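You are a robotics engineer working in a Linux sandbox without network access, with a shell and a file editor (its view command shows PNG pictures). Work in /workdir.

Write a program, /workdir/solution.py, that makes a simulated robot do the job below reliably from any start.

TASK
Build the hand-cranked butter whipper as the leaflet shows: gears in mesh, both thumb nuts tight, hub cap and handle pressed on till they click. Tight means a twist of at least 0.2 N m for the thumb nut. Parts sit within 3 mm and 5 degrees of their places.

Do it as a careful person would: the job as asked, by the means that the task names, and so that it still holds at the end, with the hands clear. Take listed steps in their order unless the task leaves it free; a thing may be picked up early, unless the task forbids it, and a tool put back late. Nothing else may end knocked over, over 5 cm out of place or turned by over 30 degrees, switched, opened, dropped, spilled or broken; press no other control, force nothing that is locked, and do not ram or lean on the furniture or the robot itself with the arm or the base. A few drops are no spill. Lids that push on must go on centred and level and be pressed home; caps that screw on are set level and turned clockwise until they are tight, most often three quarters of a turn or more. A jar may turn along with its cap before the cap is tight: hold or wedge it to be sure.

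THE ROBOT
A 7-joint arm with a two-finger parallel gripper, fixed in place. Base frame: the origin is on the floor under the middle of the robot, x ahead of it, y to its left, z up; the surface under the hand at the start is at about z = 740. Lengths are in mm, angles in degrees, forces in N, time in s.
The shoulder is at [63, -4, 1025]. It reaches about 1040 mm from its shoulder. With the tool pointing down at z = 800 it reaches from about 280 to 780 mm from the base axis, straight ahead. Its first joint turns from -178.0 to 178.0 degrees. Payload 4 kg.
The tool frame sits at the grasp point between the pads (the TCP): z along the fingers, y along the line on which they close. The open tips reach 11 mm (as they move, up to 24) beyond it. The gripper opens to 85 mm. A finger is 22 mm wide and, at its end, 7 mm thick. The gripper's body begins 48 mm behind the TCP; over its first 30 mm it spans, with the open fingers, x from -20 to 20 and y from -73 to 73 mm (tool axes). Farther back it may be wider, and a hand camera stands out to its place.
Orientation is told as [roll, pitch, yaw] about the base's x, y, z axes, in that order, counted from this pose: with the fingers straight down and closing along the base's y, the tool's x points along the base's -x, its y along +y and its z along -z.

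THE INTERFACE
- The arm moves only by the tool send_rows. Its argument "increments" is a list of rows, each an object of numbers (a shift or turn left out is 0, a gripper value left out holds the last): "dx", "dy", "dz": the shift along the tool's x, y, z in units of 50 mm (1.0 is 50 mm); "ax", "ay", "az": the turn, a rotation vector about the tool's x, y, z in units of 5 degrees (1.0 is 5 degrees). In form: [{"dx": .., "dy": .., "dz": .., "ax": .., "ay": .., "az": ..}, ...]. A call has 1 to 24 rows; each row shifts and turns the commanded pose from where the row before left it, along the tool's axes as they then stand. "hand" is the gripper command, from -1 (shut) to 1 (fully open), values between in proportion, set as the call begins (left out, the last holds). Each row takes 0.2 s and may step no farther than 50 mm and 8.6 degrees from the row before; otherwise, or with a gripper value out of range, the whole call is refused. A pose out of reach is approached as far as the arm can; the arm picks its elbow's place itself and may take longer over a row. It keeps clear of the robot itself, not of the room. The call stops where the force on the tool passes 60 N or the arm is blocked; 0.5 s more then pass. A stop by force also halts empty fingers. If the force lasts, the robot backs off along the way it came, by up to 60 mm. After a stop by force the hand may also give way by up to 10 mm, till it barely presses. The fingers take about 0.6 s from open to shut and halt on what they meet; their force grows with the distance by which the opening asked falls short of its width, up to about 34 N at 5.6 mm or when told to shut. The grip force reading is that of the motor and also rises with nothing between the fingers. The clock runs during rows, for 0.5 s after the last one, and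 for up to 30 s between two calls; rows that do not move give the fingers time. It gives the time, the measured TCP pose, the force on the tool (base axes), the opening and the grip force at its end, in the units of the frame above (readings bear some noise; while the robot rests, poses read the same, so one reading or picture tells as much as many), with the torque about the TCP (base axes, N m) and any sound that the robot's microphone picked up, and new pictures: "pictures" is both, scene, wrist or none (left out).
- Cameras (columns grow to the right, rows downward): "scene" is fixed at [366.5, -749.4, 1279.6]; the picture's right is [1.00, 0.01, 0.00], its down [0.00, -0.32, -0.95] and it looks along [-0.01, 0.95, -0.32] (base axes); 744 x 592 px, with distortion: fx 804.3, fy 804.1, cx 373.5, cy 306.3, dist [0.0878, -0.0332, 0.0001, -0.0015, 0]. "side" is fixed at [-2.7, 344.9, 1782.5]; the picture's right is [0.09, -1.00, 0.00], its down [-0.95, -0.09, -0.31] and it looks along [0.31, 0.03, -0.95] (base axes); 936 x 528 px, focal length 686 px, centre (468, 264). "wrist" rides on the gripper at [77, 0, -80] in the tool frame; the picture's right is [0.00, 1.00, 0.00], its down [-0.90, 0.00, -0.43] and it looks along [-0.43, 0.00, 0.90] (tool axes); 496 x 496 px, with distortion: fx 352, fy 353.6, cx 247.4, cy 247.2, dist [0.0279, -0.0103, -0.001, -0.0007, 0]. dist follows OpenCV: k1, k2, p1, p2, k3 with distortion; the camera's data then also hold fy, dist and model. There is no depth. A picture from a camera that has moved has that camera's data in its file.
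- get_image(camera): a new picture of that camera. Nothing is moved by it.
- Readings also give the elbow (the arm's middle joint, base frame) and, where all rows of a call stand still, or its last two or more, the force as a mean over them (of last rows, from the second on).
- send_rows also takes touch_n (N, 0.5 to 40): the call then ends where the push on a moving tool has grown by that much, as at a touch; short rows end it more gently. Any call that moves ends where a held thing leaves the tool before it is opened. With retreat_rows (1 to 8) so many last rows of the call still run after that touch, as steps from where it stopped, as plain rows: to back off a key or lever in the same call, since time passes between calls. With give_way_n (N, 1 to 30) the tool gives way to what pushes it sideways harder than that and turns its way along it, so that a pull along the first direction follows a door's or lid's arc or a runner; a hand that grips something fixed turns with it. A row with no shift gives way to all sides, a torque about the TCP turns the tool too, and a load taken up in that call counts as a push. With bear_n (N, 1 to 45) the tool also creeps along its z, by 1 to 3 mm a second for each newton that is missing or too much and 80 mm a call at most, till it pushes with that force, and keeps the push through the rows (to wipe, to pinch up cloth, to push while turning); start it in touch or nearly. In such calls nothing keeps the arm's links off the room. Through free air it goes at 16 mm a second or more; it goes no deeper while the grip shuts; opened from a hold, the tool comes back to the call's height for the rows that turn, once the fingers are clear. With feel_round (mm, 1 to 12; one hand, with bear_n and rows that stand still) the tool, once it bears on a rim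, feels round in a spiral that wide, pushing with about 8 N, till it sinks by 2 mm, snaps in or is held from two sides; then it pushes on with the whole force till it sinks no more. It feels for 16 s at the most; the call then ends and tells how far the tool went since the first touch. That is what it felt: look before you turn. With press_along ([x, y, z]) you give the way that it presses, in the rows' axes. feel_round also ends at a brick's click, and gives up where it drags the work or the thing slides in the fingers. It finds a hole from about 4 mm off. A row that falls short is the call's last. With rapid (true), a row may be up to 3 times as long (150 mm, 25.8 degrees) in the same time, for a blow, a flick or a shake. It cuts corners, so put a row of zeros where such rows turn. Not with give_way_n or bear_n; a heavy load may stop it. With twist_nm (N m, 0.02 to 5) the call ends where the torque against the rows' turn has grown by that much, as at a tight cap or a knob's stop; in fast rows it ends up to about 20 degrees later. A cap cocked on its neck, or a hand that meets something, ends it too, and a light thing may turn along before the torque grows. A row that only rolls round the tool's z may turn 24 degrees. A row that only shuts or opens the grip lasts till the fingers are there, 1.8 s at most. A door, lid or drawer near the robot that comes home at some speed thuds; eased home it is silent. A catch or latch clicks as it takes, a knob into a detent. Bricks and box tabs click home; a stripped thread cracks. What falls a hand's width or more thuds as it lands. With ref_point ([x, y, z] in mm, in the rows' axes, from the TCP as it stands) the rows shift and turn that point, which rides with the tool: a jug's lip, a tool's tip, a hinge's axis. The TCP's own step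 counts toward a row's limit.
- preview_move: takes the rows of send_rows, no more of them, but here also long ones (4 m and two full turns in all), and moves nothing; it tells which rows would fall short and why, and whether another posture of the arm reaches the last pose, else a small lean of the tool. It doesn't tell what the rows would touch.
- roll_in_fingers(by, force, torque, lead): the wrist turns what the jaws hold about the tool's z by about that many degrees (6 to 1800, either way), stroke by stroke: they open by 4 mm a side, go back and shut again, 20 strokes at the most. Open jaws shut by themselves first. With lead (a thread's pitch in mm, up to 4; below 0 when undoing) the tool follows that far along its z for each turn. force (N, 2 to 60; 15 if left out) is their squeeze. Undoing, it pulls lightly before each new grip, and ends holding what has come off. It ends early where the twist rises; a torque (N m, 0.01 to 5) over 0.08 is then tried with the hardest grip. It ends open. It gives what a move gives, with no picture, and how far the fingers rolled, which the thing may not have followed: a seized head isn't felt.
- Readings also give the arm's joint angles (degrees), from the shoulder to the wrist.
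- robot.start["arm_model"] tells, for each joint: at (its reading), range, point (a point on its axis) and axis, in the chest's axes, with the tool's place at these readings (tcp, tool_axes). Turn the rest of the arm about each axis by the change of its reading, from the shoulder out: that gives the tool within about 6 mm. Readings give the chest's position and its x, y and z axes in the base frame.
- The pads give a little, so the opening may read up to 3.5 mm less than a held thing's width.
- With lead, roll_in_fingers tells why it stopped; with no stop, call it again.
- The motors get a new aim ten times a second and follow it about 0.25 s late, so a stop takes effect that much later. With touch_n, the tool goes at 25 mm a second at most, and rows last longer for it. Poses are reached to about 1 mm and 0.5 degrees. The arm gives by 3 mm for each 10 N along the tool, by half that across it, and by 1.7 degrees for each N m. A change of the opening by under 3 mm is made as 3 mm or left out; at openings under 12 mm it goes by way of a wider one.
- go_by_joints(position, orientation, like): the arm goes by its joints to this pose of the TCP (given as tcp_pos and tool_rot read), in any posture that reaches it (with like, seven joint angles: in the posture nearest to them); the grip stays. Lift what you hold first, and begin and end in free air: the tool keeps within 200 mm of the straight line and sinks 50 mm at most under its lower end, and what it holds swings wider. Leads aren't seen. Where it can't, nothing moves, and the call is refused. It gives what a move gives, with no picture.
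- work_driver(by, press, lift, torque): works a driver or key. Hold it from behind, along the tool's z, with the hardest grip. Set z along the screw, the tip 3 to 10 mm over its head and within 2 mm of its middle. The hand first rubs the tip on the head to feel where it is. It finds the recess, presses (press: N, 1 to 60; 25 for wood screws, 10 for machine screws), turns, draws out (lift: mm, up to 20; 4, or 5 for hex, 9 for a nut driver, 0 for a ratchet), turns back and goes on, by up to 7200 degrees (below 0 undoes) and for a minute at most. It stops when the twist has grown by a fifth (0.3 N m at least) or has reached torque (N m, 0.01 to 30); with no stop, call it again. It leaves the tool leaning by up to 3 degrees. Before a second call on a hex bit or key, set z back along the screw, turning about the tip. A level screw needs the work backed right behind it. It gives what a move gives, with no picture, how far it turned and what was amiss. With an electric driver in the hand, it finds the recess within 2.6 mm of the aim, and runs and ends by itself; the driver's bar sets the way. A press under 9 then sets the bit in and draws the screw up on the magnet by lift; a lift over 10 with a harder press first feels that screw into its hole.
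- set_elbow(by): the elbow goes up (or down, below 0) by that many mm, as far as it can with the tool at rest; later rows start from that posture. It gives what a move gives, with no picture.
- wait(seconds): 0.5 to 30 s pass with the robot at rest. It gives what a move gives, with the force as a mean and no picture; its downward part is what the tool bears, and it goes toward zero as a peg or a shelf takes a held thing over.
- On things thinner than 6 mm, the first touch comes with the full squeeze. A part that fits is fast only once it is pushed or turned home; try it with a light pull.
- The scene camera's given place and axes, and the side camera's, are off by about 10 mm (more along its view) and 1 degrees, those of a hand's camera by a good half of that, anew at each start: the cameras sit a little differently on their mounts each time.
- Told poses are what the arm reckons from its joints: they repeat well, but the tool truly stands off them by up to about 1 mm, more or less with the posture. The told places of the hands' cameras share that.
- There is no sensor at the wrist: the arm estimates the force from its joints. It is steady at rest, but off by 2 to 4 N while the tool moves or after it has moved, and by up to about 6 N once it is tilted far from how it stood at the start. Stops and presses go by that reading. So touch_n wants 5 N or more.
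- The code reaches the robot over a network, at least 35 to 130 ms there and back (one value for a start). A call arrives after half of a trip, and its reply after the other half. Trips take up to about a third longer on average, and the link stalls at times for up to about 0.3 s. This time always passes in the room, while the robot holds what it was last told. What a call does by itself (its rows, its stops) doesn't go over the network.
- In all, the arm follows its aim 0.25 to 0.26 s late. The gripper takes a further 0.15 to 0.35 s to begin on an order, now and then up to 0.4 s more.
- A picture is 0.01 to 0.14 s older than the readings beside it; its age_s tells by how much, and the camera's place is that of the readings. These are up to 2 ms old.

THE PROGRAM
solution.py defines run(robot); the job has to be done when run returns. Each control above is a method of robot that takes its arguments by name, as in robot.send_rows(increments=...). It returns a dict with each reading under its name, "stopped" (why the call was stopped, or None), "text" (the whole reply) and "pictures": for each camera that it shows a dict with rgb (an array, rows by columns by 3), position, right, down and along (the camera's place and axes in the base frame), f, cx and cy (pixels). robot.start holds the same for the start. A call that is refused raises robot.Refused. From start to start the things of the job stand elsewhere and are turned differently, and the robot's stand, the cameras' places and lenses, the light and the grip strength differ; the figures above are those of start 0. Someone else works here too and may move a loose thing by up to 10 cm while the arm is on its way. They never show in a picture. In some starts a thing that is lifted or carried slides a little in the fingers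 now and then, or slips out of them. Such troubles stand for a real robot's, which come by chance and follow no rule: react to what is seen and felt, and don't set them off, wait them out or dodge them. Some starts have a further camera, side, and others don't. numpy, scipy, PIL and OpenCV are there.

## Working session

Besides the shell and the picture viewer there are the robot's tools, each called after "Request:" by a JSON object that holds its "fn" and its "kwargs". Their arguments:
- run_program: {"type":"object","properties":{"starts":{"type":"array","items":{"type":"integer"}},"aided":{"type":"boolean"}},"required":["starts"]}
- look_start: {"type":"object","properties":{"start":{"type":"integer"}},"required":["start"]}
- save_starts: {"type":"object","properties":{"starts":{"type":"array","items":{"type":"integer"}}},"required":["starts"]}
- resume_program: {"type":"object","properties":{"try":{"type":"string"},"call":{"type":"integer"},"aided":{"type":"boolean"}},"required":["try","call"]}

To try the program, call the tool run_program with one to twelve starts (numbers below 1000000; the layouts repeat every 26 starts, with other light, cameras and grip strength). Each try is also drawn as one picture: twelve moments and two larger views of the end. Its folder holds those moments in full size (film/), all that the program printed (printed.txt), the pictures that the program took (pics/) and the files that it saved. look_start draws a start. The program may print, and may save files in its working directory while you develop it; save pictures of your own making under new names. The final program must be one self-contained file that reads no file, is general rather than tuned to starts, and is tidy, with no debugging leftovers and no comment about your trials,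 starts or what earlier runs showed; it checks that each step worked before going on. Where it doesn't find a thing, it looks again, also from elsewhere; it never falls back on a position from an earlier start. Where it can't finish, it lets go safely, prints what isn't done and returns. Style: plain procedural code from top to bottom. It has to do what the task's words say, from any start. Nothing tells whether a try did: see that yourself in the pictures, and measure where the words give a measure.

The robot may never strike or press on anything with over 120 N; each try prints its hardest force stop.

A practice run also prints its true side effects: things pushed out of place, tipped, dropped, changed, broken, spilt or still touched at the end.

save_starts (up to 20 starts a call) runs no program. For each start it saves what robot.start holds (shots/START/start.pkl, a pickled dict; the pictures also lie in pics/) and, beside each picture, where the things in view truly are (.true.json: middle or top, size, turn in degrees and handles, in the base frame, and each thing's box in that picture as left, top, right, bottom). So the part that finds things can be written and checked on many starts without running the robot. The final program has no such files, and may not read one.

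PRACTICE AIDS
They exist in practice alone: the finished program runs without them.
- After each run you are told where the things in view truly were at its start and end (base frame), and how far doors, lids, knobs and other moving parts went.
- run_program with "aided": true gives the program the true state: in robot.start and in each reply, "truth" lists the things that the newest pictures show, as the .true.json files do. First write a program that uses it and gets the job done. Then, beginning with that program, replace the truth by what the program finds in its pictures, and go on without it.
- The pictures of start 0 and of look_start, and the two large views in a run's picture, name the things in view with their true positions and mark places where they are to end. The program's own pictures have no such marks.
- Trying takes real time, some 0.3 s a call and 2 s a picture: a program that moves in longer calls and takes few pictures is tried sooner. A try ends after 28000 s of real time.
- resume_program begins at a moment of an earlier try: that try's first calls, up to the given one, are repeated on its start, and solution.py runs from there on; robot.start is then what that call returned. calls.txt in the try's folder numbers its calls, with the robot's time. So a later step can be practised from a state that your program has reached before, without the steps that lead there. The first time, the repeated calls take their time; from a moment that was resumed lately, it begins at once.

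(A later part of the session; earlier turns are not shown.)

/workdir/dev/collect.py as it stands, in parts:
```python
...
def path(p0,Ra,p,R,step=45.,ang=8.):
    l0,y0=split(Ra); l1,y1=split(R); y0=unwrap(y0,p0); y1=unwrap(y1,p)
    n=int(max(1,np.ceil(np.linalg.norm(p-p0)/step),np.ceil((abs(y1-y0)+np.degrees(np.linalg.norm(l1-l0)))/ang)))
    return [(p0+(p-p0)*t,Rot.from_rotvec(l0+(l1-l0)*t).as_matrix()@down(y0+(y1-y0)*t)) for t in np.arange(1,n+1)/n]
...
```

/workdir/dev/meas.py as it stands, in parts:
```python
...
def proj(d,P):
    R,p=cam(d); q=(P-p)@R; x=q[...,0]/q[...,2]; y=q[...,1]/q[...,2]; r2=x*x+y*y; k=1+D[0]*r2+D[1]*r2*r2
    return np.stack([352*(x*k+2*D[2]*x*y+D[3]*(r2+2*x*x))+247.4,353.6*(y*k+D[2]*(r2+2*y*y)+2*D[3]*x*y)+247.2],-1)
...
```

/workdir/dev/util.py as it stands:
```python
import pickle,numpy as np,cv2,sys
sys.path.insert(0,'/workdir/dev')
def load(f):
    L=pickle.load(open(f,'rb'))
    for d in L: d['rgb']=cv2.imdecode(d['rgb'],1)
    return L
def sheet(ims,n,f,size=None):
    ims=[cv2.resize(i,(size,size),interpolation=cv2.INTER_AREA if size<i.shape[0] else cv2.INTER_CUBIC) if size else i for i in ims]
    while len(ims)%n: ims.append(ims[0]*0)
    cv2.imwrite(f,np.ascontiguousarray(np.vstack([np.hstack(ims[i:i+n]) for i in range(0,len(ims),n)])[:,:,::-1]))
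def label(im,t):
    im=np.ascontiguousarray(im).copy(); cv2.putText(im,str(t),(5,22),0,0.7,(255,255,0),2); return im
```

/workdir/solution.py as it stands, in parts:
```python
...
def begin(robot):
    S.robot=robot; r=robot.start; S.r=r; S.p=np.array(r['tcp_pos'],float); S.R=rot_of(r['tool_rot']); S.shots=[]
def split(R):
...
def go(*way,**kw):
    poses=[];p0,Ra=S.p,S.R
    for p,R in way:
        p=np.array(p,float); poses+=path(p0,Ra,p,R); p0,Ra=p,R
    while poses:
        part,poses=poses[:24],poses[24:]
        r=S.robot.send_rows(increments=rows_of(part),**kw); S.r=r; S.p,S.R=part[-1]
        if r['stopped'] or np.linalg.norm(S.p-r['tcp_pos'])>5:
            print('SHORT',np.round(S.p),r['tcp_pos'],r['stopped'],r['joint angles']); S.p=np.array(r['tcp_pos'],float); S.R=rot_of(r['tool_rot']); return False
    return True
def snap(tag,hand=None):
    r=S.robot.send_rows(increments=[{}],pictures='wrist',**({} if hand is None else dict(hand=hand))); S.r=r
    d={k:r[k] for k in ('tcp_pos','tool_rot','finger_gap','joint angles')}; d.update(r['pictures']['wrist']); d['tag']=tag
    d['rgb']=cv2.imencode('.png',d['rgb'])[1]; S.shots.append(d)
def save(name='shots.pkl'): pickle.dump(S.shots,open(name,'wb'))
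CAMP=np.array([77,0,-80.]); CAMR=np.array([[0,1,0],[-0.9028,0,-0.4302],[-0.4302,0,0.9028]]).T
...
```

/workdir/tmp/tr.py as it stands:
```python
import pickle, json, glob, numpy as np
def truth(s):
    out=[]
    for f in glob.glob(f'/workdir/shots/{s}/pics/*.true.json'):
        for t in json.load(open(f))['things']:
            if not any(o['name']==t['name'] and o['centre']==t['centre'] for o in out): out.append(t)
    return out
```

View /workdir/tmp/a.jpg

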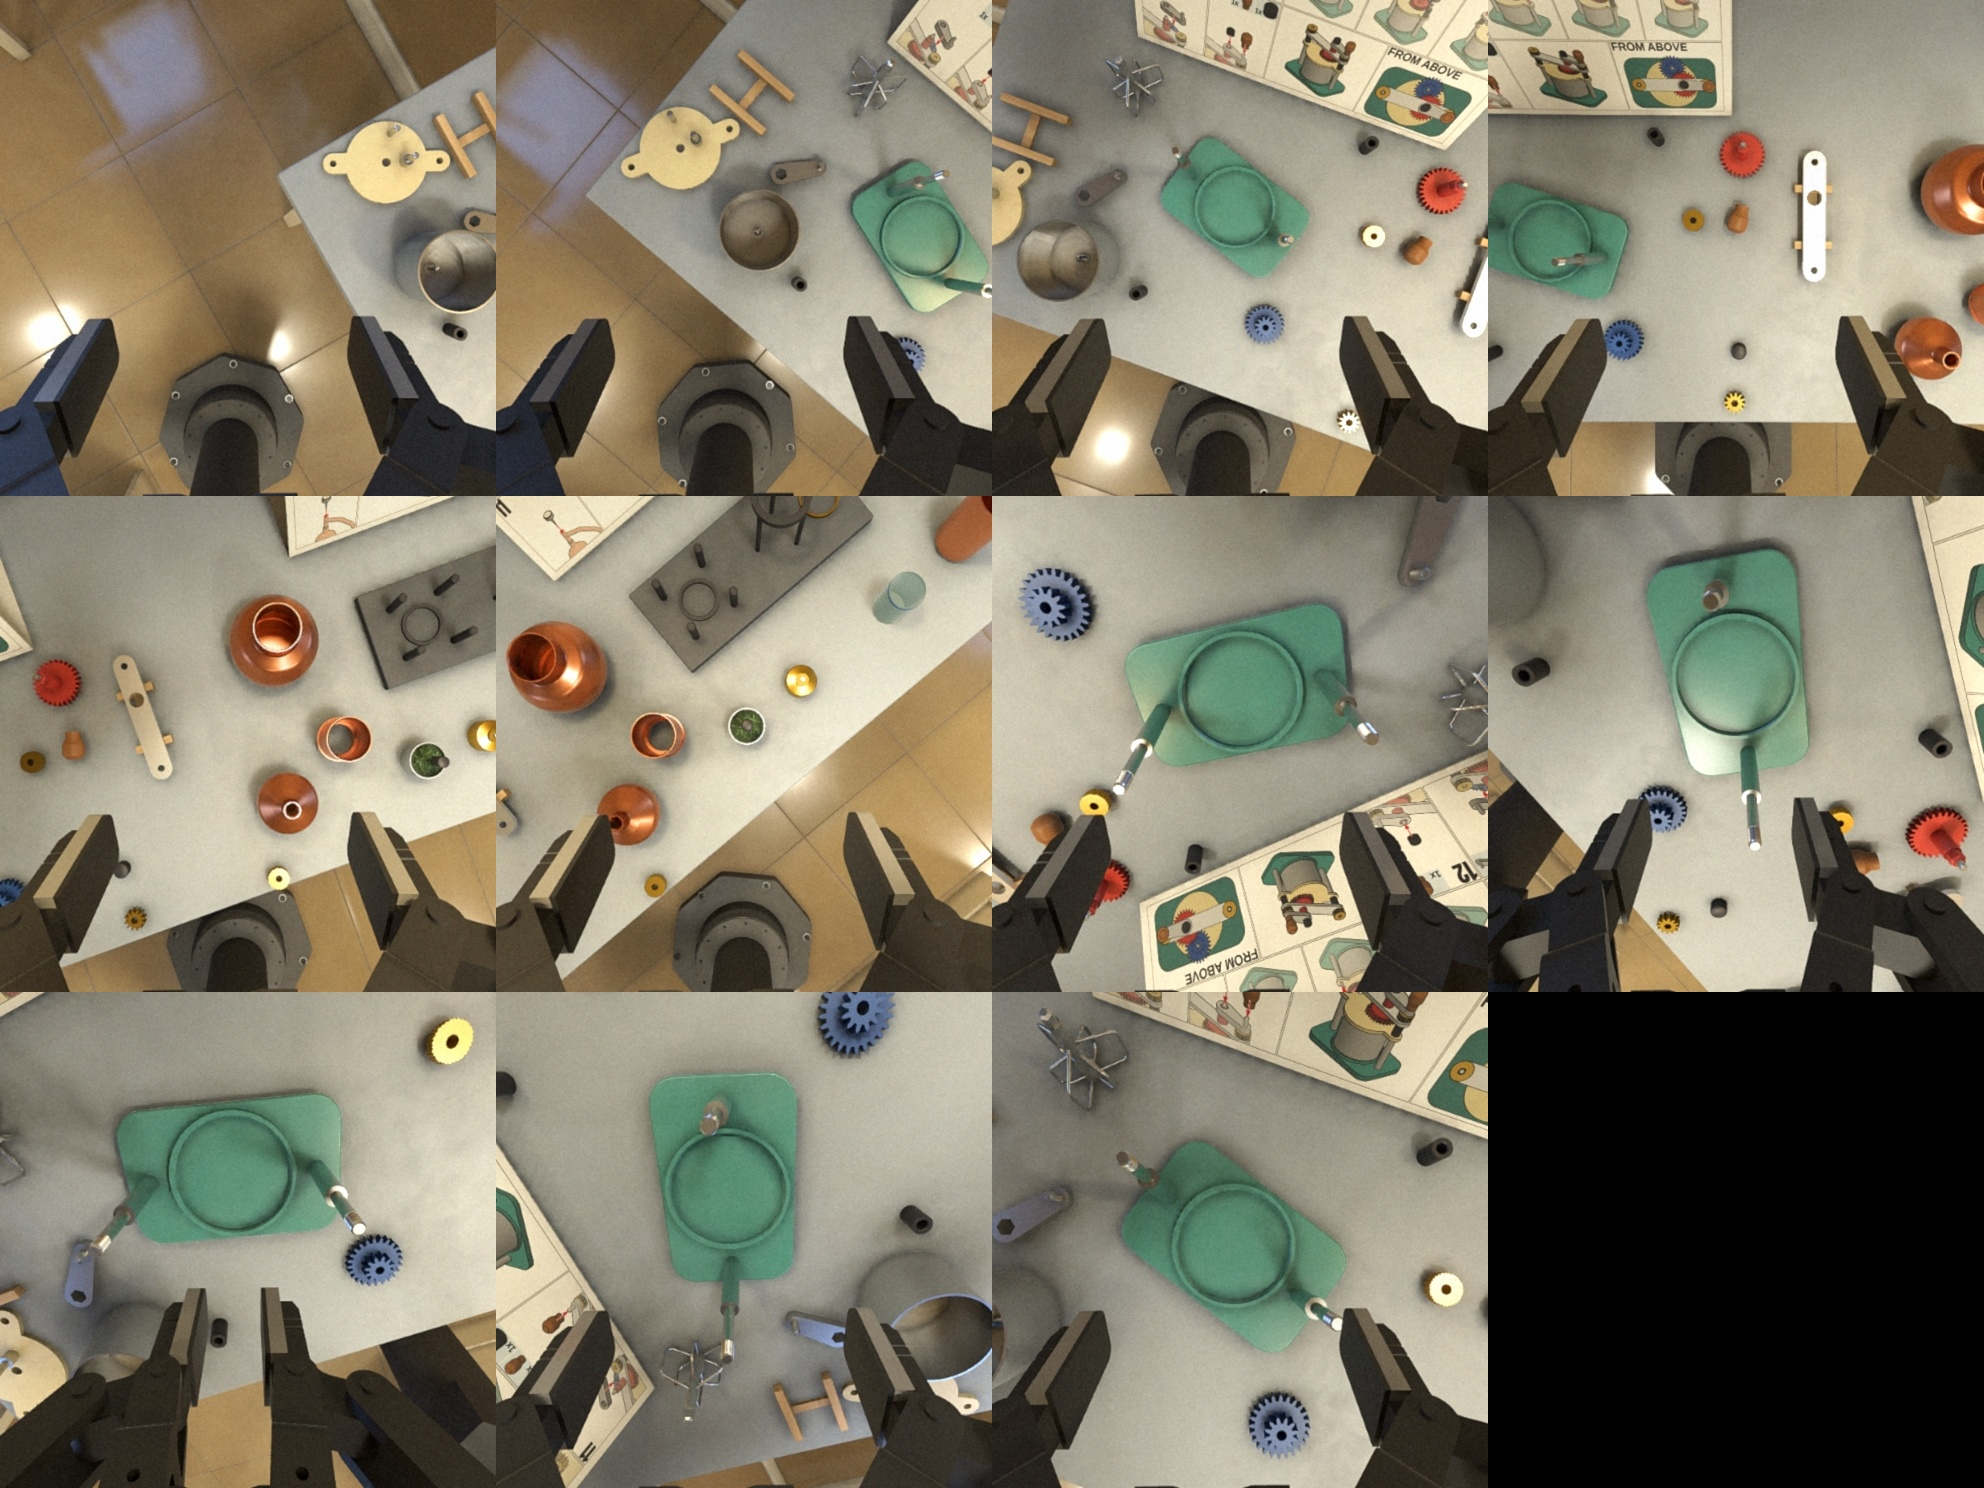

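```bash
cd /workdir && python3 -c "
import sys,numpy as np,pickle,collections
sys.path.insert(0,'tmp')
from tr import truth
D=collections.defaultdict(list)
for s in range(26):
    for t in truth(s):
        c=t['centre']; D[t['name']].append((np.hypot(c[0]-60,c[1]),np.degrees(np.arctan2(c[1],c[0]-60))))
for k,v in D.items():
    v=np.array(v); print(f'{k:28s}',len(v),'r',np.percentile(v[:,0],[0,25,50,75,90,100]).round(),'az',np.percentile(v[:,1],[0,50,90,100]).round(), '>700:',(v[:,0]>700).sum())
for t in truth(0): print(t['name'],t['centre'],t['yaw'])
for s in range(26):
    b=[t for t in truth(s) if t['name']=='whipper base'][0]; c=np.array(b['centre'][:2])-[60,0]; u=68*np.array([np.cos(np.radians(b['yaw'])),np.sin(np.radians(b['yaw']))])
    print(s,round(np.linalg.norm(c)),round(max(np.linalg.norm(c+u),np.linalg.norm(c-u))),round((b['yaw']-np.degrees(np.arctan2(c[1],c[0]))+90)%180-90),end=' | ')
d=pickle.load(open('shots/0/start.pkl','rb')); print(d['arm_model'])
"
```

```text
whipper base                 26 r [521. 565. 597. 650. 671. 688.] az [27. 61. 66. 69.] >700: 0
whipper bowl                 26 r [463. 542. 574. 625. 649. 677.] az [43. 84. 91. 94.] >700: 0
geared lid                   26 r [610. 713. 754. 783. 845. 859.] az [49. 84. 93. 97.] >700: 21
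bridge bar                   26 r [493. 562. 621. 701. 740. 761.] az [-4. 32. 37. 54.] >700: 7
wire beater                  26 r [572. 673. 694. 734. 770. 835.] az [32. 72. 79. 82.] >700: 12
brass pinion                 26 r [358. 455. 520. 585. 627. 706.] az [ 5. 41. 67. 70.] >700: 1
blue double gear             26 r [378. 446. 541. 628. 692. 705.] az [22. 48. 71. 79.] >700: 2
red crank gear               26 r [426. 536. 598. 677. 723. 738.] az [17. 42. 60. 66.] >700: 5
crank arm                    26 r [371. 456. 493. 589. 760. 817.] az [25. 70. 80. 95.] >700: 5
black spacer sleeve          52 r [339. 458. 522. 638. 682. 765.] az [ 4. 44. 68. 81.] >700: 5
thumb nut                    52 r [320. 448. 544. 609. 665. 797.] az [-14.  36.  55.  73.] >700: 3
black hub cap                26 r [356. 446. 518. 580. 630. 757.] az [12. 39. 47. 61.] >700: 2
wooden crank handle          26 r [310. 502. 566. 643. 707. 772.] az [ 3. 41. 57. 78.] >700: 3
bar rest                     5 r [493. 502. 548. 623. 659. 684.] az [17. 29. 50. 54.] >700: 0
lid rest                     6 r [723. 730. 738. 768. 782. 789.] az [78. 83. 86. 87.] >700: 6
copper onion dome            11 r [461. 496. 529. 578. 599. 627.] az [-22.  11.  18.  20.] >700: 0
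whipper base [305.0, 546.0, 807.0] -129.0
whipper bowl [53.0, 608.0, 775.0] 44.0
geared lid [148.0, 766.0, 772.0] 36.0
bridge bar [603.0, 305.0, 755.0] 43.0
wire beater [233.0, 653.0, 780.0] 28.0
brass pinion [408.0, 498.0, 745.0] -136.0
blue double gear [287.0, 360.0, 751.0] 127.0
red crank gear [383.0, 277.0, 767.0] -106.0
crank arm [273.0, 722.0, 753.0] -48.0
black spacer sleeve [472.0, 201.0, 753.0] 69.0
black spacer sleeve [475.0, 267.0, 753.0] 85.0
thumb nut [424.0, 217.0, 746.0] 47.0
thumb nut [479.0, 398.0, 746.0] 141.0
black hub cap [517.0, 360.0, 746.0] 102.0
wooden crank handle [504.0, 481.0, 753.0] 101.0
bar rest [603.0, 305.0, 746.0] -47.0
0 598 664 -15 | 1 574 638 -23 | 2 555 563 87 | 3 590 610 -76 | 4 669 712 52 | 5 660 687 70 | 6 582 610 69 | 7 546 612 16 | 8 617 651 63 | 9 645 713 -2 | 10 596 633 60 | 11 565 586 75 | 12 578 624 50 | 13 521 540 77 | 14 673 737 19 | 15 566 633 -10 | 16 604 624 76 | 17 539 568 68 | 18 652 706 -39 | 19 526 555 68 | 20 615 631 79 | 21 606 640 63 | 22 688 754 -15 | 23 552 617 -18 | 24 655 704 -46 | 25 685 695 84 | {'at': [34.74, 26.51, -5.73, 74.09, 2.55, 79.51, 139.64], 'range': [[-175.0, 175.0], [-126.0, 126.0], [-175.0, 175.0], [2.0, 145.0], [-175.0, 175.0], [-117.0, 117.0], [-175.0, 175.0]], 'point': [[60.0, 0.0, -128.4], [63.1, -4.4, 0.0], [143.8, 43.8, 188.3], [216.9, 102.2, 376.8], [369.0, 239.8, 339.2], [448.3, 307.4, 319.9], [448.1, 307.7, 152.5]], 'axis': [[0.0, 0.0, 1.0], [-0.5699, 0.8217, 0.0], [-0.3667, -0.2543, -0.8949], [-0.6405, 0.7667, 0.0446], [-0.7495, -0.6366, 0.1818], [-0.6473, 0.7623, 0.0009], [0.0004, -0.0008, 1.0]], 'slides': [False, False, False, False, False, False, False], 'tcp': [448.1, 307.8, 10.4], 'tool_axes': [[-1.0, 0.0004, 0.0004], [0.0004, 1.0, 0.0008], [-0.0004, 0.0008, -1.0]]}
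```

```bash
mkdir -p /workdir/src && cd /workdir && cat > dev/exp_core.py <<'EOF'
import numpy as np, cv2, pickle
from types import SimpleNamespace
from scipy.spatial.transform import Rotation
TABLE=740.; SHOULDER=np.array([60.,0,1025]); FLIP=np.diag([-1.,1,-1,1])
S=SimpleNamespace(shots=[],n=0)
inv=np.linalg.inv
def turn(x=0,y=0,z=0):
    T=np.eye(4); T[:3,:3]=Rotation.from_rotvec([x,y,z],degrees=True).as_matrix(); return T
def at(x=0,y=0,z=0,yaw=0):
    T=turn(z=yaw); T[:3,3]=x,y,z; return T
def tool_of(r):
    T=np.eye(4); T[:3,:3]=Rotation.from_euler('xyz',r['tool_rot'],degrees=True).as_matrix(); T=T@FLIP; T[:3,3]=r['tcp_pos']; return T
def az(T): return np.degrees(np.arctan2(T[1,3],T[0,3]-60))
def wrap(a,p=360): return (a+p/2)%p-p/2
def split(T):
    z=T[:3,2]; ax=np.cross([0,0,-1],z); s=np.linalg.norm(ax)
    lean=np.degrees(ax/s*np.arctan2(s,-z[2])) if s>1e-9 else np.zeros(3)
    M=turn(*-lean)@T@FLIP
    return lean,az(T)-180+wrap(np.degrees(np.arctan2(M[1,0],M[0,0]))-az(T)+180)
def path(A,B,step=45.,ang=8.):
    l0,y0=split(A); l1,y1=split(B); d=B[:3,3]-A[:3,3]
    n=int(max(1,np.ceil(np.linalg.norm(d)/step),np.ceil((abs(y1-y0)+np.linalg.norm(l1-l0))/ang)))
    return [at(*A[:3,3]+d*t)@turn(*l0+(l1-l0)*t)@turn(z=y0+(y1-y0)*t)@FLIP for t in np.arange(1,n+1)/n]
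def rows_of(poses,A):
    rows=[]
    for B in poses:
        D=inv(A)@B; a=Rotation.from_matrix(D[:3,:3]).as_rotvec(degrees=True)/5
        rows.append(dict(zip(('dx','dy','dz','ax','ay','az'),map(float,[*D[:3,3]/50,*a])))); A=B
    return rows
def note(r,say=False):
    S.r=r; S.T=tool_of(r); S.n+=1
    if say: print(S.n,r['text'].replace('\n',' | ')[:900])
    if r['stopped'] or 'now the measured' in r['text']: S.aim=S.T.copy()
    return r
def send(poses,say=False,**kw):
    kw.setdefault('pictures','none')
    while poses:
        part,poses=poses[:24],poses[24:]
        r=S.robot.send_rows(increments=rows_of(part,S.aim),**kw); S.aim=part[-1]; note(r,say)
        if r['stopped']:
            if not say: print(S.n,'STOP',r['stopped'],r['tcp_pos'])
            return False
    return True
def go(*way,step=45.,ang=8.,**kw):
    poses=[];A=S.aim
    for B in way: poses+=path(A,B,step,ang); A=B
    return send(poses,**kw)
def hand(gap,say=False):
    send([S.aim],hand=float(np.clip(gap/42.5-1,-1,1)),say=say)
def snap(tag):
    send([S.aim],pictures='wrist'); r=S.r
    d={k:r[k] for k in ('tcp_pos','tool_rot','finger_gap','joint angles')}; d.update(r['pictures']['wrist']); d['tag']=tag; d['truth']=r.get('truth')
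    d['rgb']=cv2.imencode('.png',d['rgb'])[1]; S.shots.append(d); pickle.dump(S.shots,open('shots.pkl','wb'))
def up(T,h): return at(z=h)@T
def high(T,z=990):
    T=T.copy(); T[2,3]=z; r=np.hypot(T[0,3]-60,T[1,3]); w=T[:3,3]-310*T[:3,2]-SHOULDER
    while np.linalg.norm(w)>705:
        T[:2,3]-=5*(T[:2,3]-[60,0])/np.hypot(T[0,3]-60,T[1,3]); w=T[:3,3]-310*T[:3,2]-SHOULDER
    return T
def tip(g): return 11+np.sqrt(57.49**2-(37-(85.4-g)/2)**2)-44
def rel(T): return split(T)[1]-az(T)
def reach(T): return np.linalg.norm(T[:3,3]-310*T[:3,2]-SHOULDER)
def grasp(x,y,z,yaw,tilt=0): return at(x,y,z,yaw)@FLIP@turn(y=tilt)@at(z=-24)
def settle(T):
    go(T)
    e=T[:3,3]-S.T[:3,3]
    if np.linalg.norm(e)>0.4: go(at(*e)@S.aim)
def pick(P,G,gap,tag):
    T=P@G; print(tag,'rel',round(rel(T)),'reach',round(reach(T)))
    go(high(S.aim),high(T),up(T,60) if reach(up(T,60))<715 else up(T,25),hand=gap/42.5-1); snap(tag+' above'); settle(T); snap(tag+' around')
    hand(0); print('  gap',S.r['finger_gap'],'force',S.r['grasp_force'],S.r['contact_force']); G=inv(P)@S.T
    go(up(T,25),step=12); snap(tag+' lifted'); print('  lifted',S.r['finger_gap'],S.r['contact_force'],S.r['ft_torque'])
    return G
def hover(P,G,h,tag):
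    T=P@G; print(tag,'place rel',round(rel(T)),'reach',round(reach(T)))
    go(high(S.aim),high(T)); settle(up(T,h)); snap(tag+' hover'); return T
def lower(T,past=3,n=8):
    go(up(T,-past),step=5,touch_n=n); left=S.T[2,3]-T[2,3]
    print('  lowered: left',round(left,1),'off',(S.T-T)[:2,3].round(1),S.r['stopped'],S.r['contact_force'],S.r['text'].split('\n')[-1][:0],[l for l in S.r['text'].split('\n') if 'sound' in l.lower()])
    return left
def feel(n=10,w=4,**kw):
    r=S.robot.send_rows(increments=[{}]*2,bear_n=n,feel_round=w,pictures='none',**kw); note(r,True); S.aim=S.T.copy()
def insert(T,tag):
    for i in range(3):
        if lower(T)<1.5: break
        snap(tag+' stuck'); feel()
def release(gap,tag,h=50):
    hand(gap); go(up(S.aim,h)); snap(tag+' done')
def best(P,Q,Gs):
    return min(Gs,key=lambda G:max(abs(rel(P@G)+180),abs(rel(Q@G)+180)))
EOF
cat > dev/exp1.py <<'EOF'
def run(robot):
    S.robot=robot; note(robot.start); S.n=0; S.aim=S.T.copy()
    B=at(305,546,740,-129)
    # bowl
    P=at(53,608,740,0); a=-70
    G=at(yaw=a)@grasp(0,44.7,48,0); G=min([G,G@turn(z=180)],key=lambda G:abs(rel(P@G)+150))
    G=pick(P,G,24,'bowl')
    Q=min([B@at(z=12,yaw=-a),B@at(z=12,yaw=180-a)],key=lambda Q:abs(rel(Q@G)+180))
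    T=hover(Q,G,15,'bowl'); insert(T,'bowl'); release(20,'bowl',70); print('N',S.n)
    # beater
    P=at(233,653,740,28)@at(2.8,0,0)
    G=best(P,B,[grasp(0,0,52,y) for y in range(0,360,30)])
    G=pick(P,G,34,'beater')
    Q=best(np.eye(4),np.eye(4),[np.eye(4)]); Q=min([B@at(z=19,yaw=y) for y in range(0,360,60)],key=lambda Q:abs(rel(Q@G)+130))
    T=hover(Q,G,25,'beater'); insert(T,'beater'); release(30,'beater',60); print('N',S.n)
EOF
cat dev/exp_core.py dev/exp1.py > solution.py
python3 - <<'EOF'
import sys; sys.path.insert(0,'/workdir/dev')
from util import *
L=load('/workdir/runs/006_start0/shots.pkl')
sheet([label(L[i]['rgb'],i) for i in (54,55,56,57,58,59,62,63,25,26,20,21)],4,'/workdir/tmp/a.jpg')
EOF
```

```text
(no output)
```

View /workdir/tmp/a.jpg

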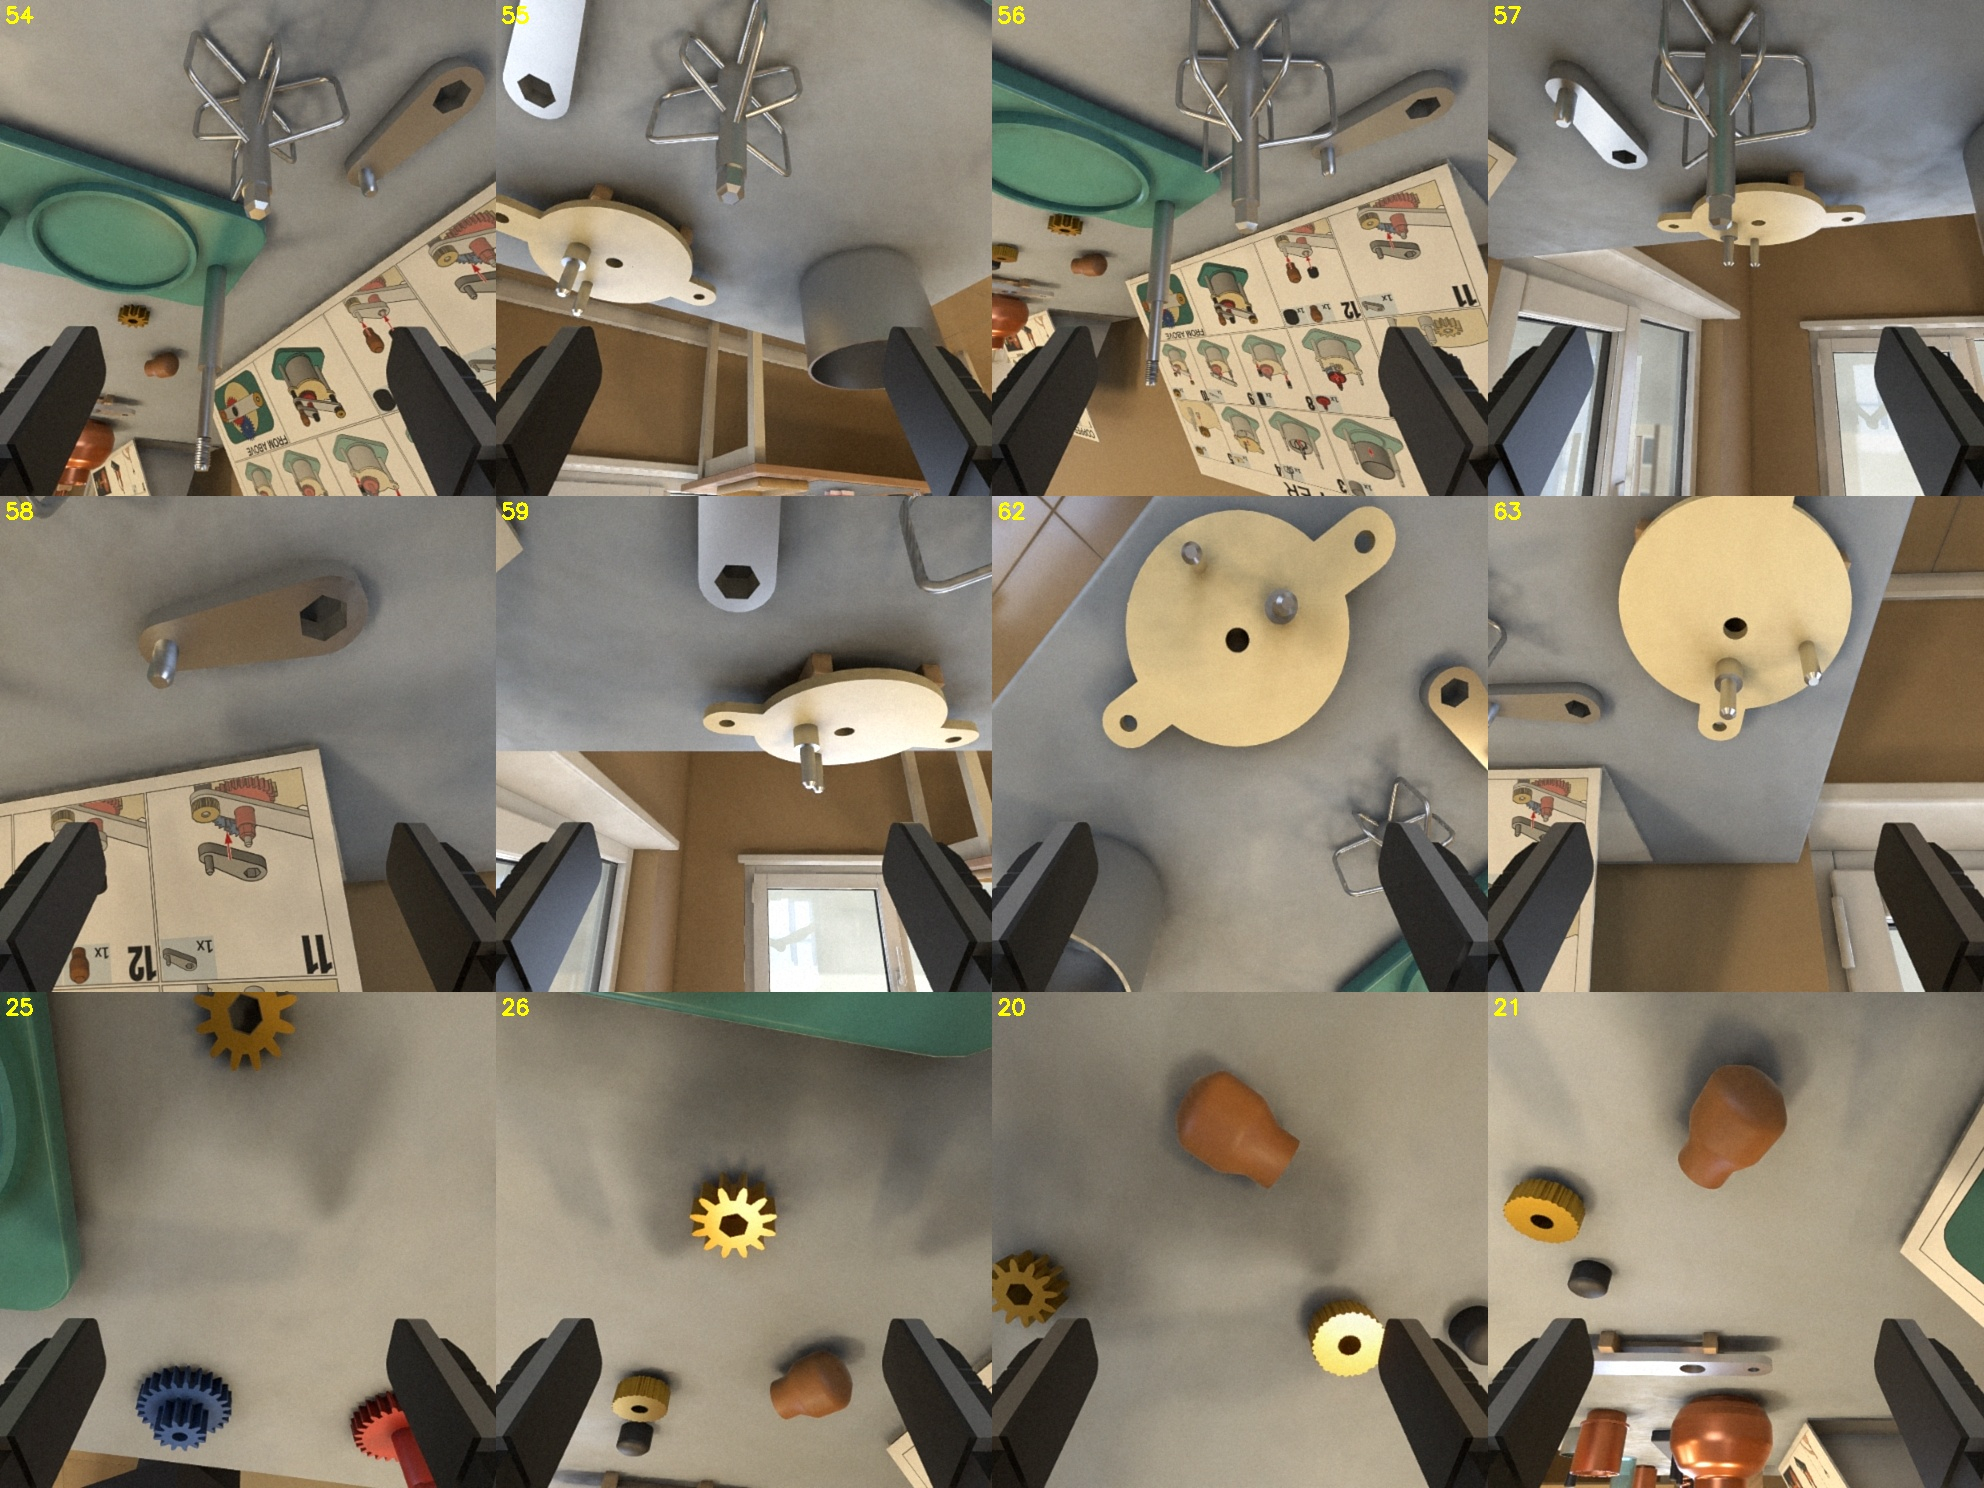

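```bash
cd /workdir && python3 - <<'EOF'
import sys; sys.path.insert(0,'/workdir/dev')
from meas import *
from scipy.optimize import least_squares
def tri(obs,p0): 
    r=least_squares(lambda P:np.concatenate([proj(L[i],P)-uv for i,uv in obs]),p0); return r.x.round(1),r.fun.round(1)
print(tri([(54,(257,210)),(55,(235,193)),(56,(253,226)),(57,(232,224))],[233,653,820.]))
EOF
```

```text
(array([236.6, 655. , 818.5]), array([-0.6,  0.1, -1. ,  0.6, -0. ,  0.7,  0.3, -1.2]))
```

```bash
cd /workdir && sed -i 's/P=at(233,653,740,28)@at(2.8,0,0)/P=at(236.6,655,740,28)/' dev/exp1.py && cat dev/exp_core.py dev/exp1.py > solution.py
```

```text
(no output)
```

Request:
{"fn": "run_program", "kwargs": {"starts": [0], "aided": true}}

```text
start 0: the program ran to its end; ended at 81 s after 37 calls; force stops 0; side effects: none; picture: runs/011_start0/film.png
truly, at the start (base frame, mm): whipper base middle [305.0, 546.0, 807.0], turned -129.0 degrees; whipper bowl middle [53.0, 608.0, 775.0], turned 44.0 degrees; geared lid middle [148.0, 766.0, 772.0], turned 36.0 degrees; bridge bar middle [603.0, 305.0, 755.0], turned 43.0 degrees; wire beater middle [233.0, 653.0, 780.0], turned 28.0 degrees; brass pinion middle [408.0, 498.0, 745.0], turned -136.0 degrees; blue double gear middle [287.0, 360.0, 751.0], turned 127.0 degrees; red crank gear middle [383.0, 277.0, 767.0], turned -106.0 degrees; crank arm middle [273.0, 722.0, 753.0], turned -48.0 degrees; black spacer sleeve middle [472.0, 201.0, 753.0], turned 69.0 degrees; black spacer sleeve middle [475.0, 267.0, 753.0], turned 85.0 degrees; thumb nut middle [424.0, 217.0, 746.0], turned 47.0 degrees; thumb nut middle [479.0, 398.0, 746.0], turned 141.0 degrees; black hub cap middle [517.0, 360.0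, 746.0], turned 102.0 degrees; wooden crank handle middle [504.0, 481.0, 753.0], turned 101.0 degrees; bar rest middle [603.0, 305.0, 746.0], turned -47.0 degrees
truly, at the end (base frame, mm): whipper base middle [305.0, 546.0, 807.0], turned -129.0 degrees; whipper bowl middle [305.0, 545.0, 789.0], turned -14.0 degrees; geared lid middle [148.0, 766.0, 772.0], turned 36.0 degrees; bridge bar middle [603.0, 305.0, 755.0], turned 43.0 degrees; wire beater middle [301.0, 545.0, 800.0], turned -10.0 degrees; brass pinion middle [408.0, 498.0, 745.0], turned -136.0 degrees; blue double gear middle [287.0, 360.0, 751.0], turned 127.0 degrees; red crank gear middle [383.0, 277.0, 767.0], turned -106.0 degrees; crank arm middle [273.0, 722.0, 753.0], turned -48.0 degrees; black spacer sleeve middle [472.0, 201.0, 753.0], turned 69.0 degrees; black spacer sleeve middle [475.0, 267.0, 753.0], turned 85.0 degrees; thumb nut middle [424.0, 217.0, 746.0], turned 47.0 degrees; thumb nut middle [479.0, 398.0, 746.0], turned 141.0 degrees; black hub cap middle [517.0, 360.0, 746.0], turned 102.0 degrees; wooden crank handle middle [504.0, 481.0, 753.0], turned 101.0 degrees; whipper leaflet middle [529.0, 703.0, 873.0], turned -45.0 degrees
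bowl rel -157 reach 632
  gap 3.1 force 29.2 [0.2, -0.4, 0.2]
  lifted 3.1 [-0.6, 0.4, -1.2] [0.13, -0.17, -0.11]
bowl place rel -191 reach 598
  lowered: left 2.0 off [0.1 0.7] None [-1.9, -2.0, 6.6]  []
14 clock: 36.7 | tcp_pos: [341.9, 517.1, 825.8] | tool_rot: [-0.7, 1.0, -128.5] | contact_force: [-2.0, 2.2, 5.6] | mean force: [-1.3, -0.92, 7.13] | ft_torque: [0.5, -0.17, -0.13] | finger_gap: 3.1 | grasp_force: 29.8 | joint angles: [68.8, 49.1, 15.2, 73.7, -14.3, 57.9, 0.2] | elbow: [180.0, 296.0, 1299.1] | joints allow a turn about the tool's z of: [200.0, -220.0] | the tool went since the first touch: [1.9, -1.5, -0.5] | chest position: [-0.2, -0.0, 1025.0] | chest axes: [[1.0, 0.0, 0.0001], [0.0, 1.0, 0.0], [-0.0001, 0.0, 1.0]]
  lowered: left 1.5 off [ 1.1 -0. ] None [-2.7, 2.0, 12.8]  []
17 clock: 55.2 | tcp_pos: [342.5, 520.1, 825.7] | tool_rot: [0.2, -0.2, -125.5] | contact_force: [-3.7, 1.6, 7.4] | mean force: [-1.42, -0.11, 7.04] | ft_torque: [0.11, -0.07, -0.09] | finger_gap: 3.1 | grasp_force: 29.9 | joint angles: [68.3, 50.3, 13.7, 71.0, -11.9, 60.3, 1.0] | elbow: [185.0, 299.2, 1293.0] | joints allow a turn about the tool's z of: [200.0, -210.0] | the tool went since the first touch: [1.4, 2.7, -0.2] | chest position: [-0.2, -0.1, 1025.0] | chest axes: [[1.0, 0.0, 0.0001], [0.0, 1.0, 0.0001], [-0.0001, -0.0001, 1.0]]
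  lowered: left 1.0 off [1.7 1. ] None [-1.4, 2.1, 12.2]  []
N 21
beater rel -107 reach 686
  gap 10.3 force 33.9 [0.2, -0.1, 0.8]
  lifted 10.3 [-1.5, 0.4, 0.3] [0.04, -0.25, -0.04]
beater place rel -135 reach 615
34 STOP stopped in row 7: the force on the tool changed by as much as was asked; the commanded pose now lies on the row's line, as far along as the tool got [306.5, 544.9, 835.6]
  lowered: left 1.3 off [ 1.4 -1.3] stopped in row 7: the force on the tool changed by as much as was asked; the commanded pose now lies on the row's line, as far along as the tool got [-1.3, 1.0, 1.0]  []
N 37
```

```bash
cd /workdir && cat > dev/show.py <<'EOF'
import sys; sys.path.insert(0,'/workdir/dev')
from util import *
L=load(sys.argv[1]+'/shots.pkl'); a=int(sys.argv[2]) if len(sys.argv)>2 else 0; b=int(sys.argv[3]) if len(sys.argv)>3 else a+16
print(len(L)); sheet([label(d['rgb'],f"{i} {d['tag']}") for i,d in list(enumerate(L))[a:b]],4,'/workdir/tmp/a.jpg')
EOF
python3 dev/show.py runs/011_start0; cat runs/011_start0/calls.txt | tail -8
```

```text
12
30 73.5 s send_rows
31 74.7 s send_rows
32 75.5 s send_rows
33 76.4 s send_rows
34 78.5 s send_rows
35 79.5 s send_rows
36 80.5 s send_rows
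37 81.4 s send_rows
```

View /workdir/tmp/a.jpg

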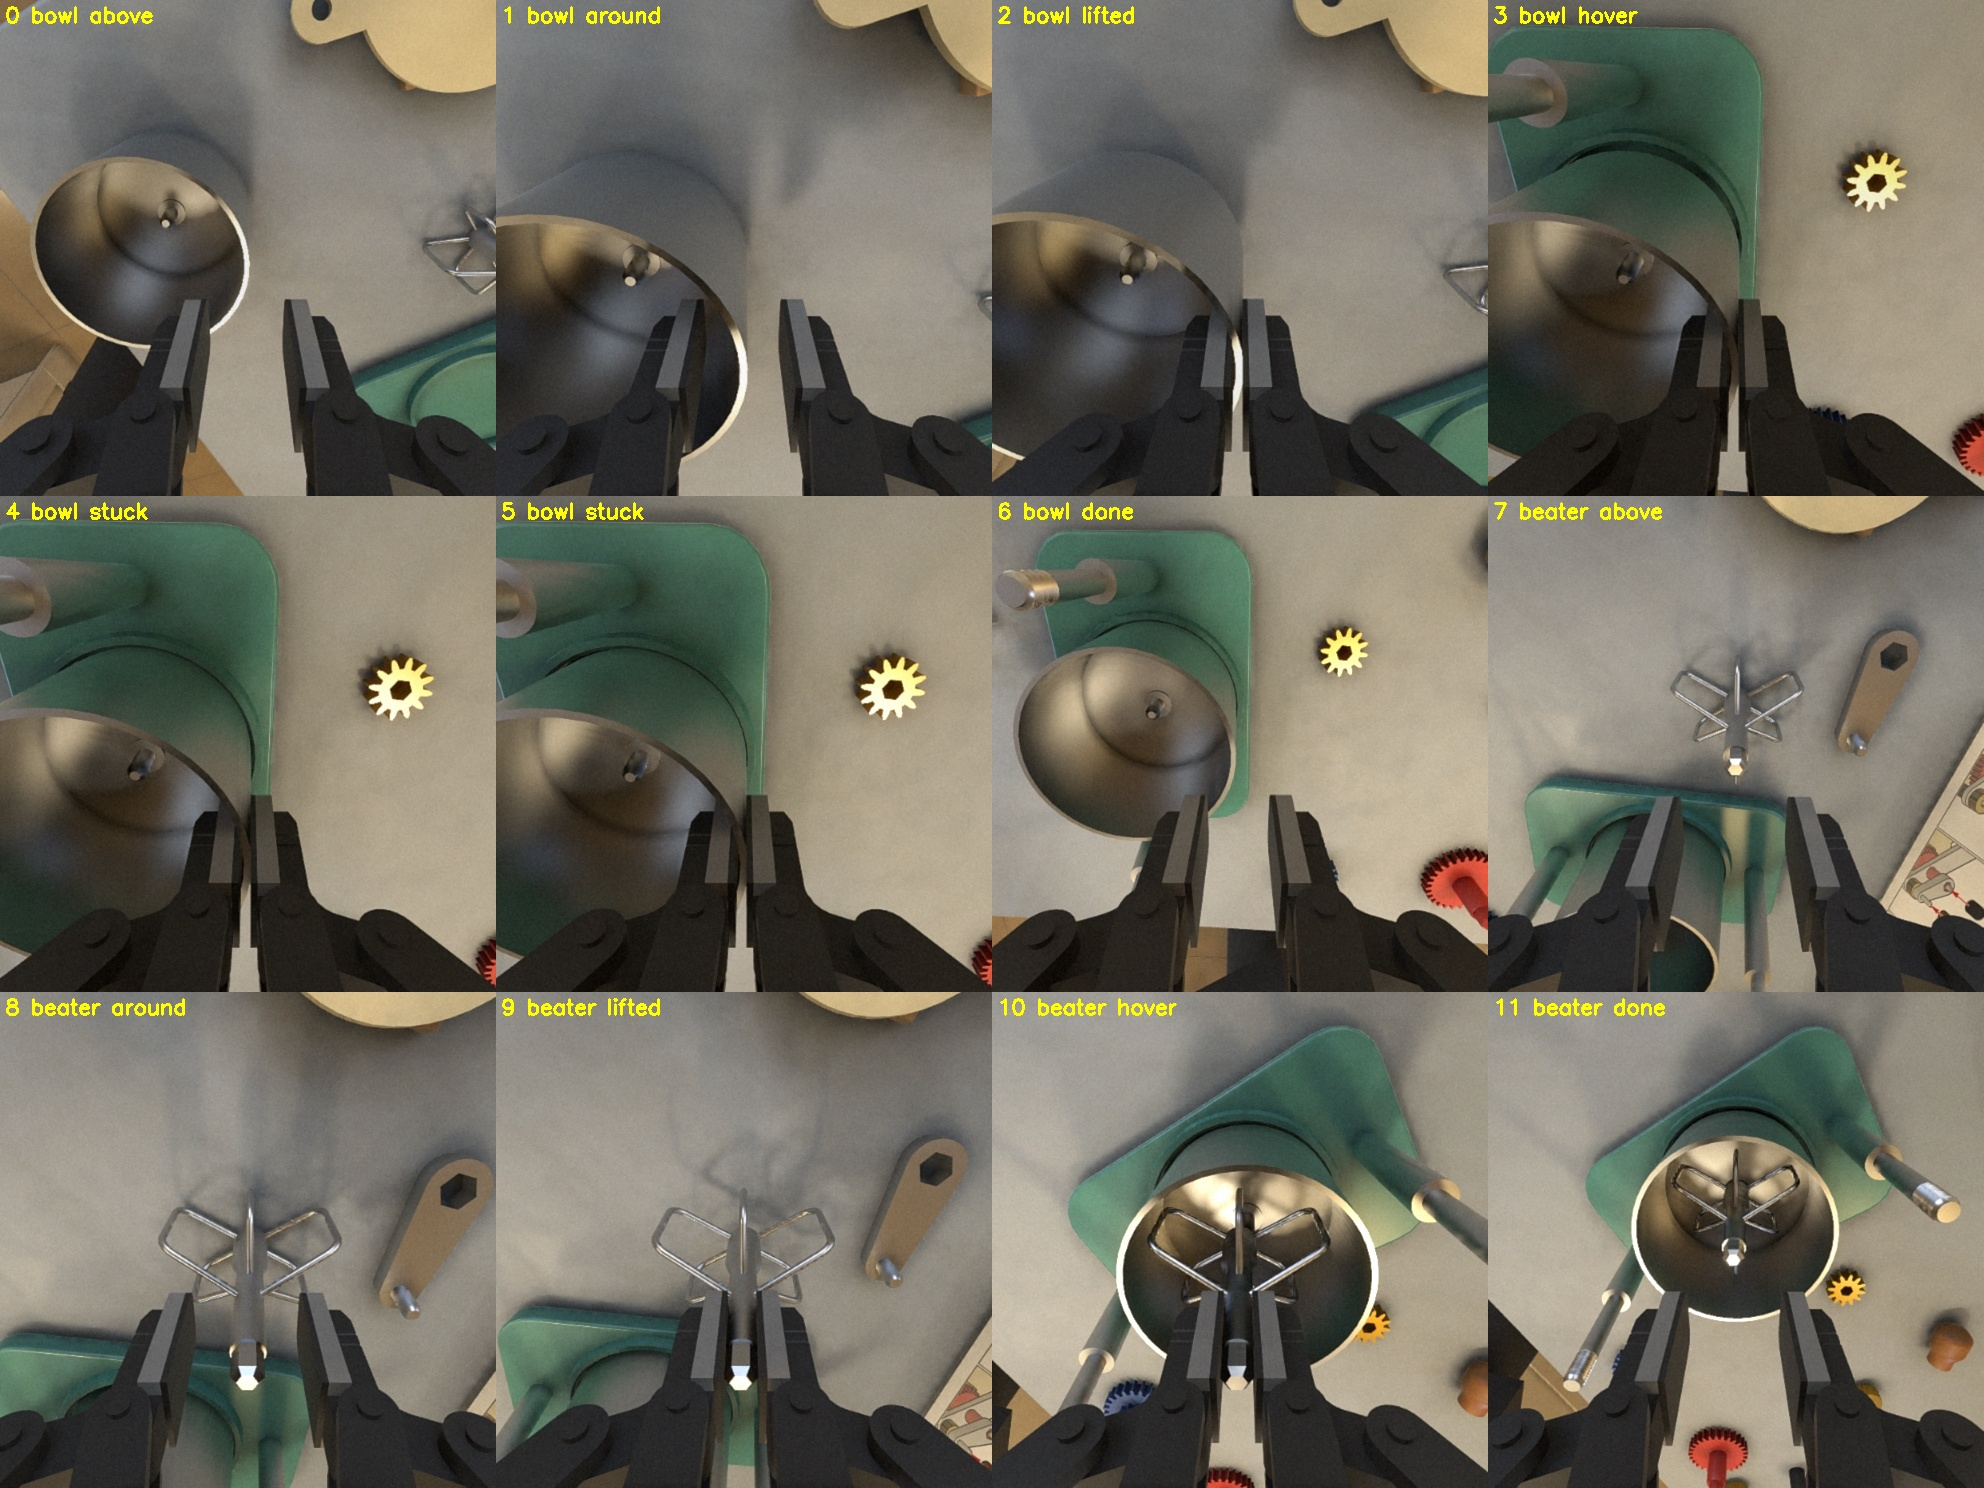

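```bash
cd /workdir && python3 - <<'EOF'
s=open('dev/exp_core.py').read()
s=s.replace("""    if r['stopped'] or 'now the measured' in r['text']: S.aim=S.T.copy()
""","""    if r['stopped'] and 'row\\'s line' in r['stopped']: S.aim=S.aim.copy(); S.aim[2,3]=S.T[2,3]
    elif r['stopped']: S.aim=S.T.copy()
    if r.get('truth'): S.truth=r['truth']
    extra=[l for l in r['text'].split('\\n') if 'sound' in l.lower() or 'click' in l.lower()]
    if extra and not say: print(S.n,extra)
""")
s=s.replace("if not say: print(S.n,'STOP',r['stopped'],r['tcp_pos'])","if not say: print(S.n,'STOP',r['stopped'][:60],r['tcp_pos'])")
s=s.replace("""S.r['stopped'],S.r['contact_force'],S.r['text'].split('\\n')[-1][:0],[l for l in S.r['text'].split('\\n') if 'sound' in l.lower()])""","S.r['contact_force'])")
s=s.replace("""    if say: print(S.n,r['text'].replace('\\n',' | ')[:900])""","""    if say: print(S.n,' | '.join(l for l in r['text'].split('\\n') if not l.startswith(('chest','elbow','joint','clock','grasp','ft_')))[:900])""")
s+='''
def true(name):
    t=[t for t in S.truth if name in t['name']]
    print('   truth',name,[(o['centre'],o['yaw'],o['tilt']) for o in t]); return t[0] if t else None
def mesh(yawA,nA,nB,theta): return theta+180+(0.5-(yawA-theta)*nA/360)*360/nB
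def best2(P,Qs,Gs): return min([(Q,G) for Q in Qs for G in Gs],key=lambda c:max(abs(rel(P@c[1])+180),abs(rel(c[0]@c[1])+180)))
'''
open('dev/exp_core.py','w').write(s)
EOF
cat > dev/exp1.py <<'EOF'
def run(robot):
    S.robot=robot; S.aim=tool_of(robot.start); note(robot.start); S.n=37
    B=at(305,546,740,-129)
    P=at(148,766,752,36)
    G=grasp(23.5,0,21,83-180-36,18)
    G=pick(P,G,26,'lid')
    Q=min([B@at(z=84),B@at(z=84,yaw=180)],key=lambda Q:abs(rel(Q@G)+180)); print('lid yaw',np.degrees(np.arctan2(Q[1,0],Q[0,0])))
    T=hover(Q,G,56,'lid'); insert(T,'lid'); release(24,'lid',40); true('geared lid'); yb=true('beater')['yaw']; print('N',S.n)
    L=Q; yl=np.degrees(np.arctan2(Q[1,0],Q[0,0]))
    # pinion
    P=at(408,498,740,-136)
    Qs=[L@at(z=6,yaw=yb-yl+k) for k in range(0,360,60)]
    c=[]
    for Q in Qs:
        for cd in (110,290):
            yq=np.degrees(np.arctan2(Q[1,0],Q[0,0]))-yl
            g=15+30*round((cd-90-yq-15)/30)
            c.append((Q,grasp(0,0,2,g)))
    Q,G=min(c,key=lambda c:max(abs(rel(P@c[1])+180),abs(rel(c[0]@c[1])+180)))
    G=pick(P,G,42,'pinion')
    T=hover(Q,G,14,'pinion'); insert(T,'pinion'); release(32,'pinion',40); yp=true('pinion')['yaw']; print('N',S.n)
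    # blue
    P=at(287,360,740,127); yb=mesh(yp-yl,12,24,82)
    Q,G=best2(P,[L@at(5,35.6,6,yb+k) for k in range(0,360,15)],[grasp(0,0,13,15+k) for k in range(0,360,30)])
    G=pick(P,G,42,'blue')
    T=hover(Q,G,30,'blue'); insert(T,'blue'); release(36,'blue',40); yb=true('blue')['yaw']; print('N',S.n)
    # red
    P=at(383,277,740,-106); y=mesh(yb-yl,12,28,np.degrees(np.arctan2(-35.6,18.5)))
    y=min([y+k*360/28 for k in range(28)],key=lambda y:abs(wrap(y,60)))
    Q,G=best2(P,[L@at(23.5,0,18,y+k) for k in (0,180)],[grasp(0,0,22,k) for k in range(0,360,60)])
    G=pick(P,G,36,'red')
    T=hover(Q,G,28,'red'); insert(T,'red'); release(32,'red',50); true('red'); print('N',S.n)
EOF
cat dev/exp_core.py dev/exp1.py > solution.py
```

```text
(no output)
```

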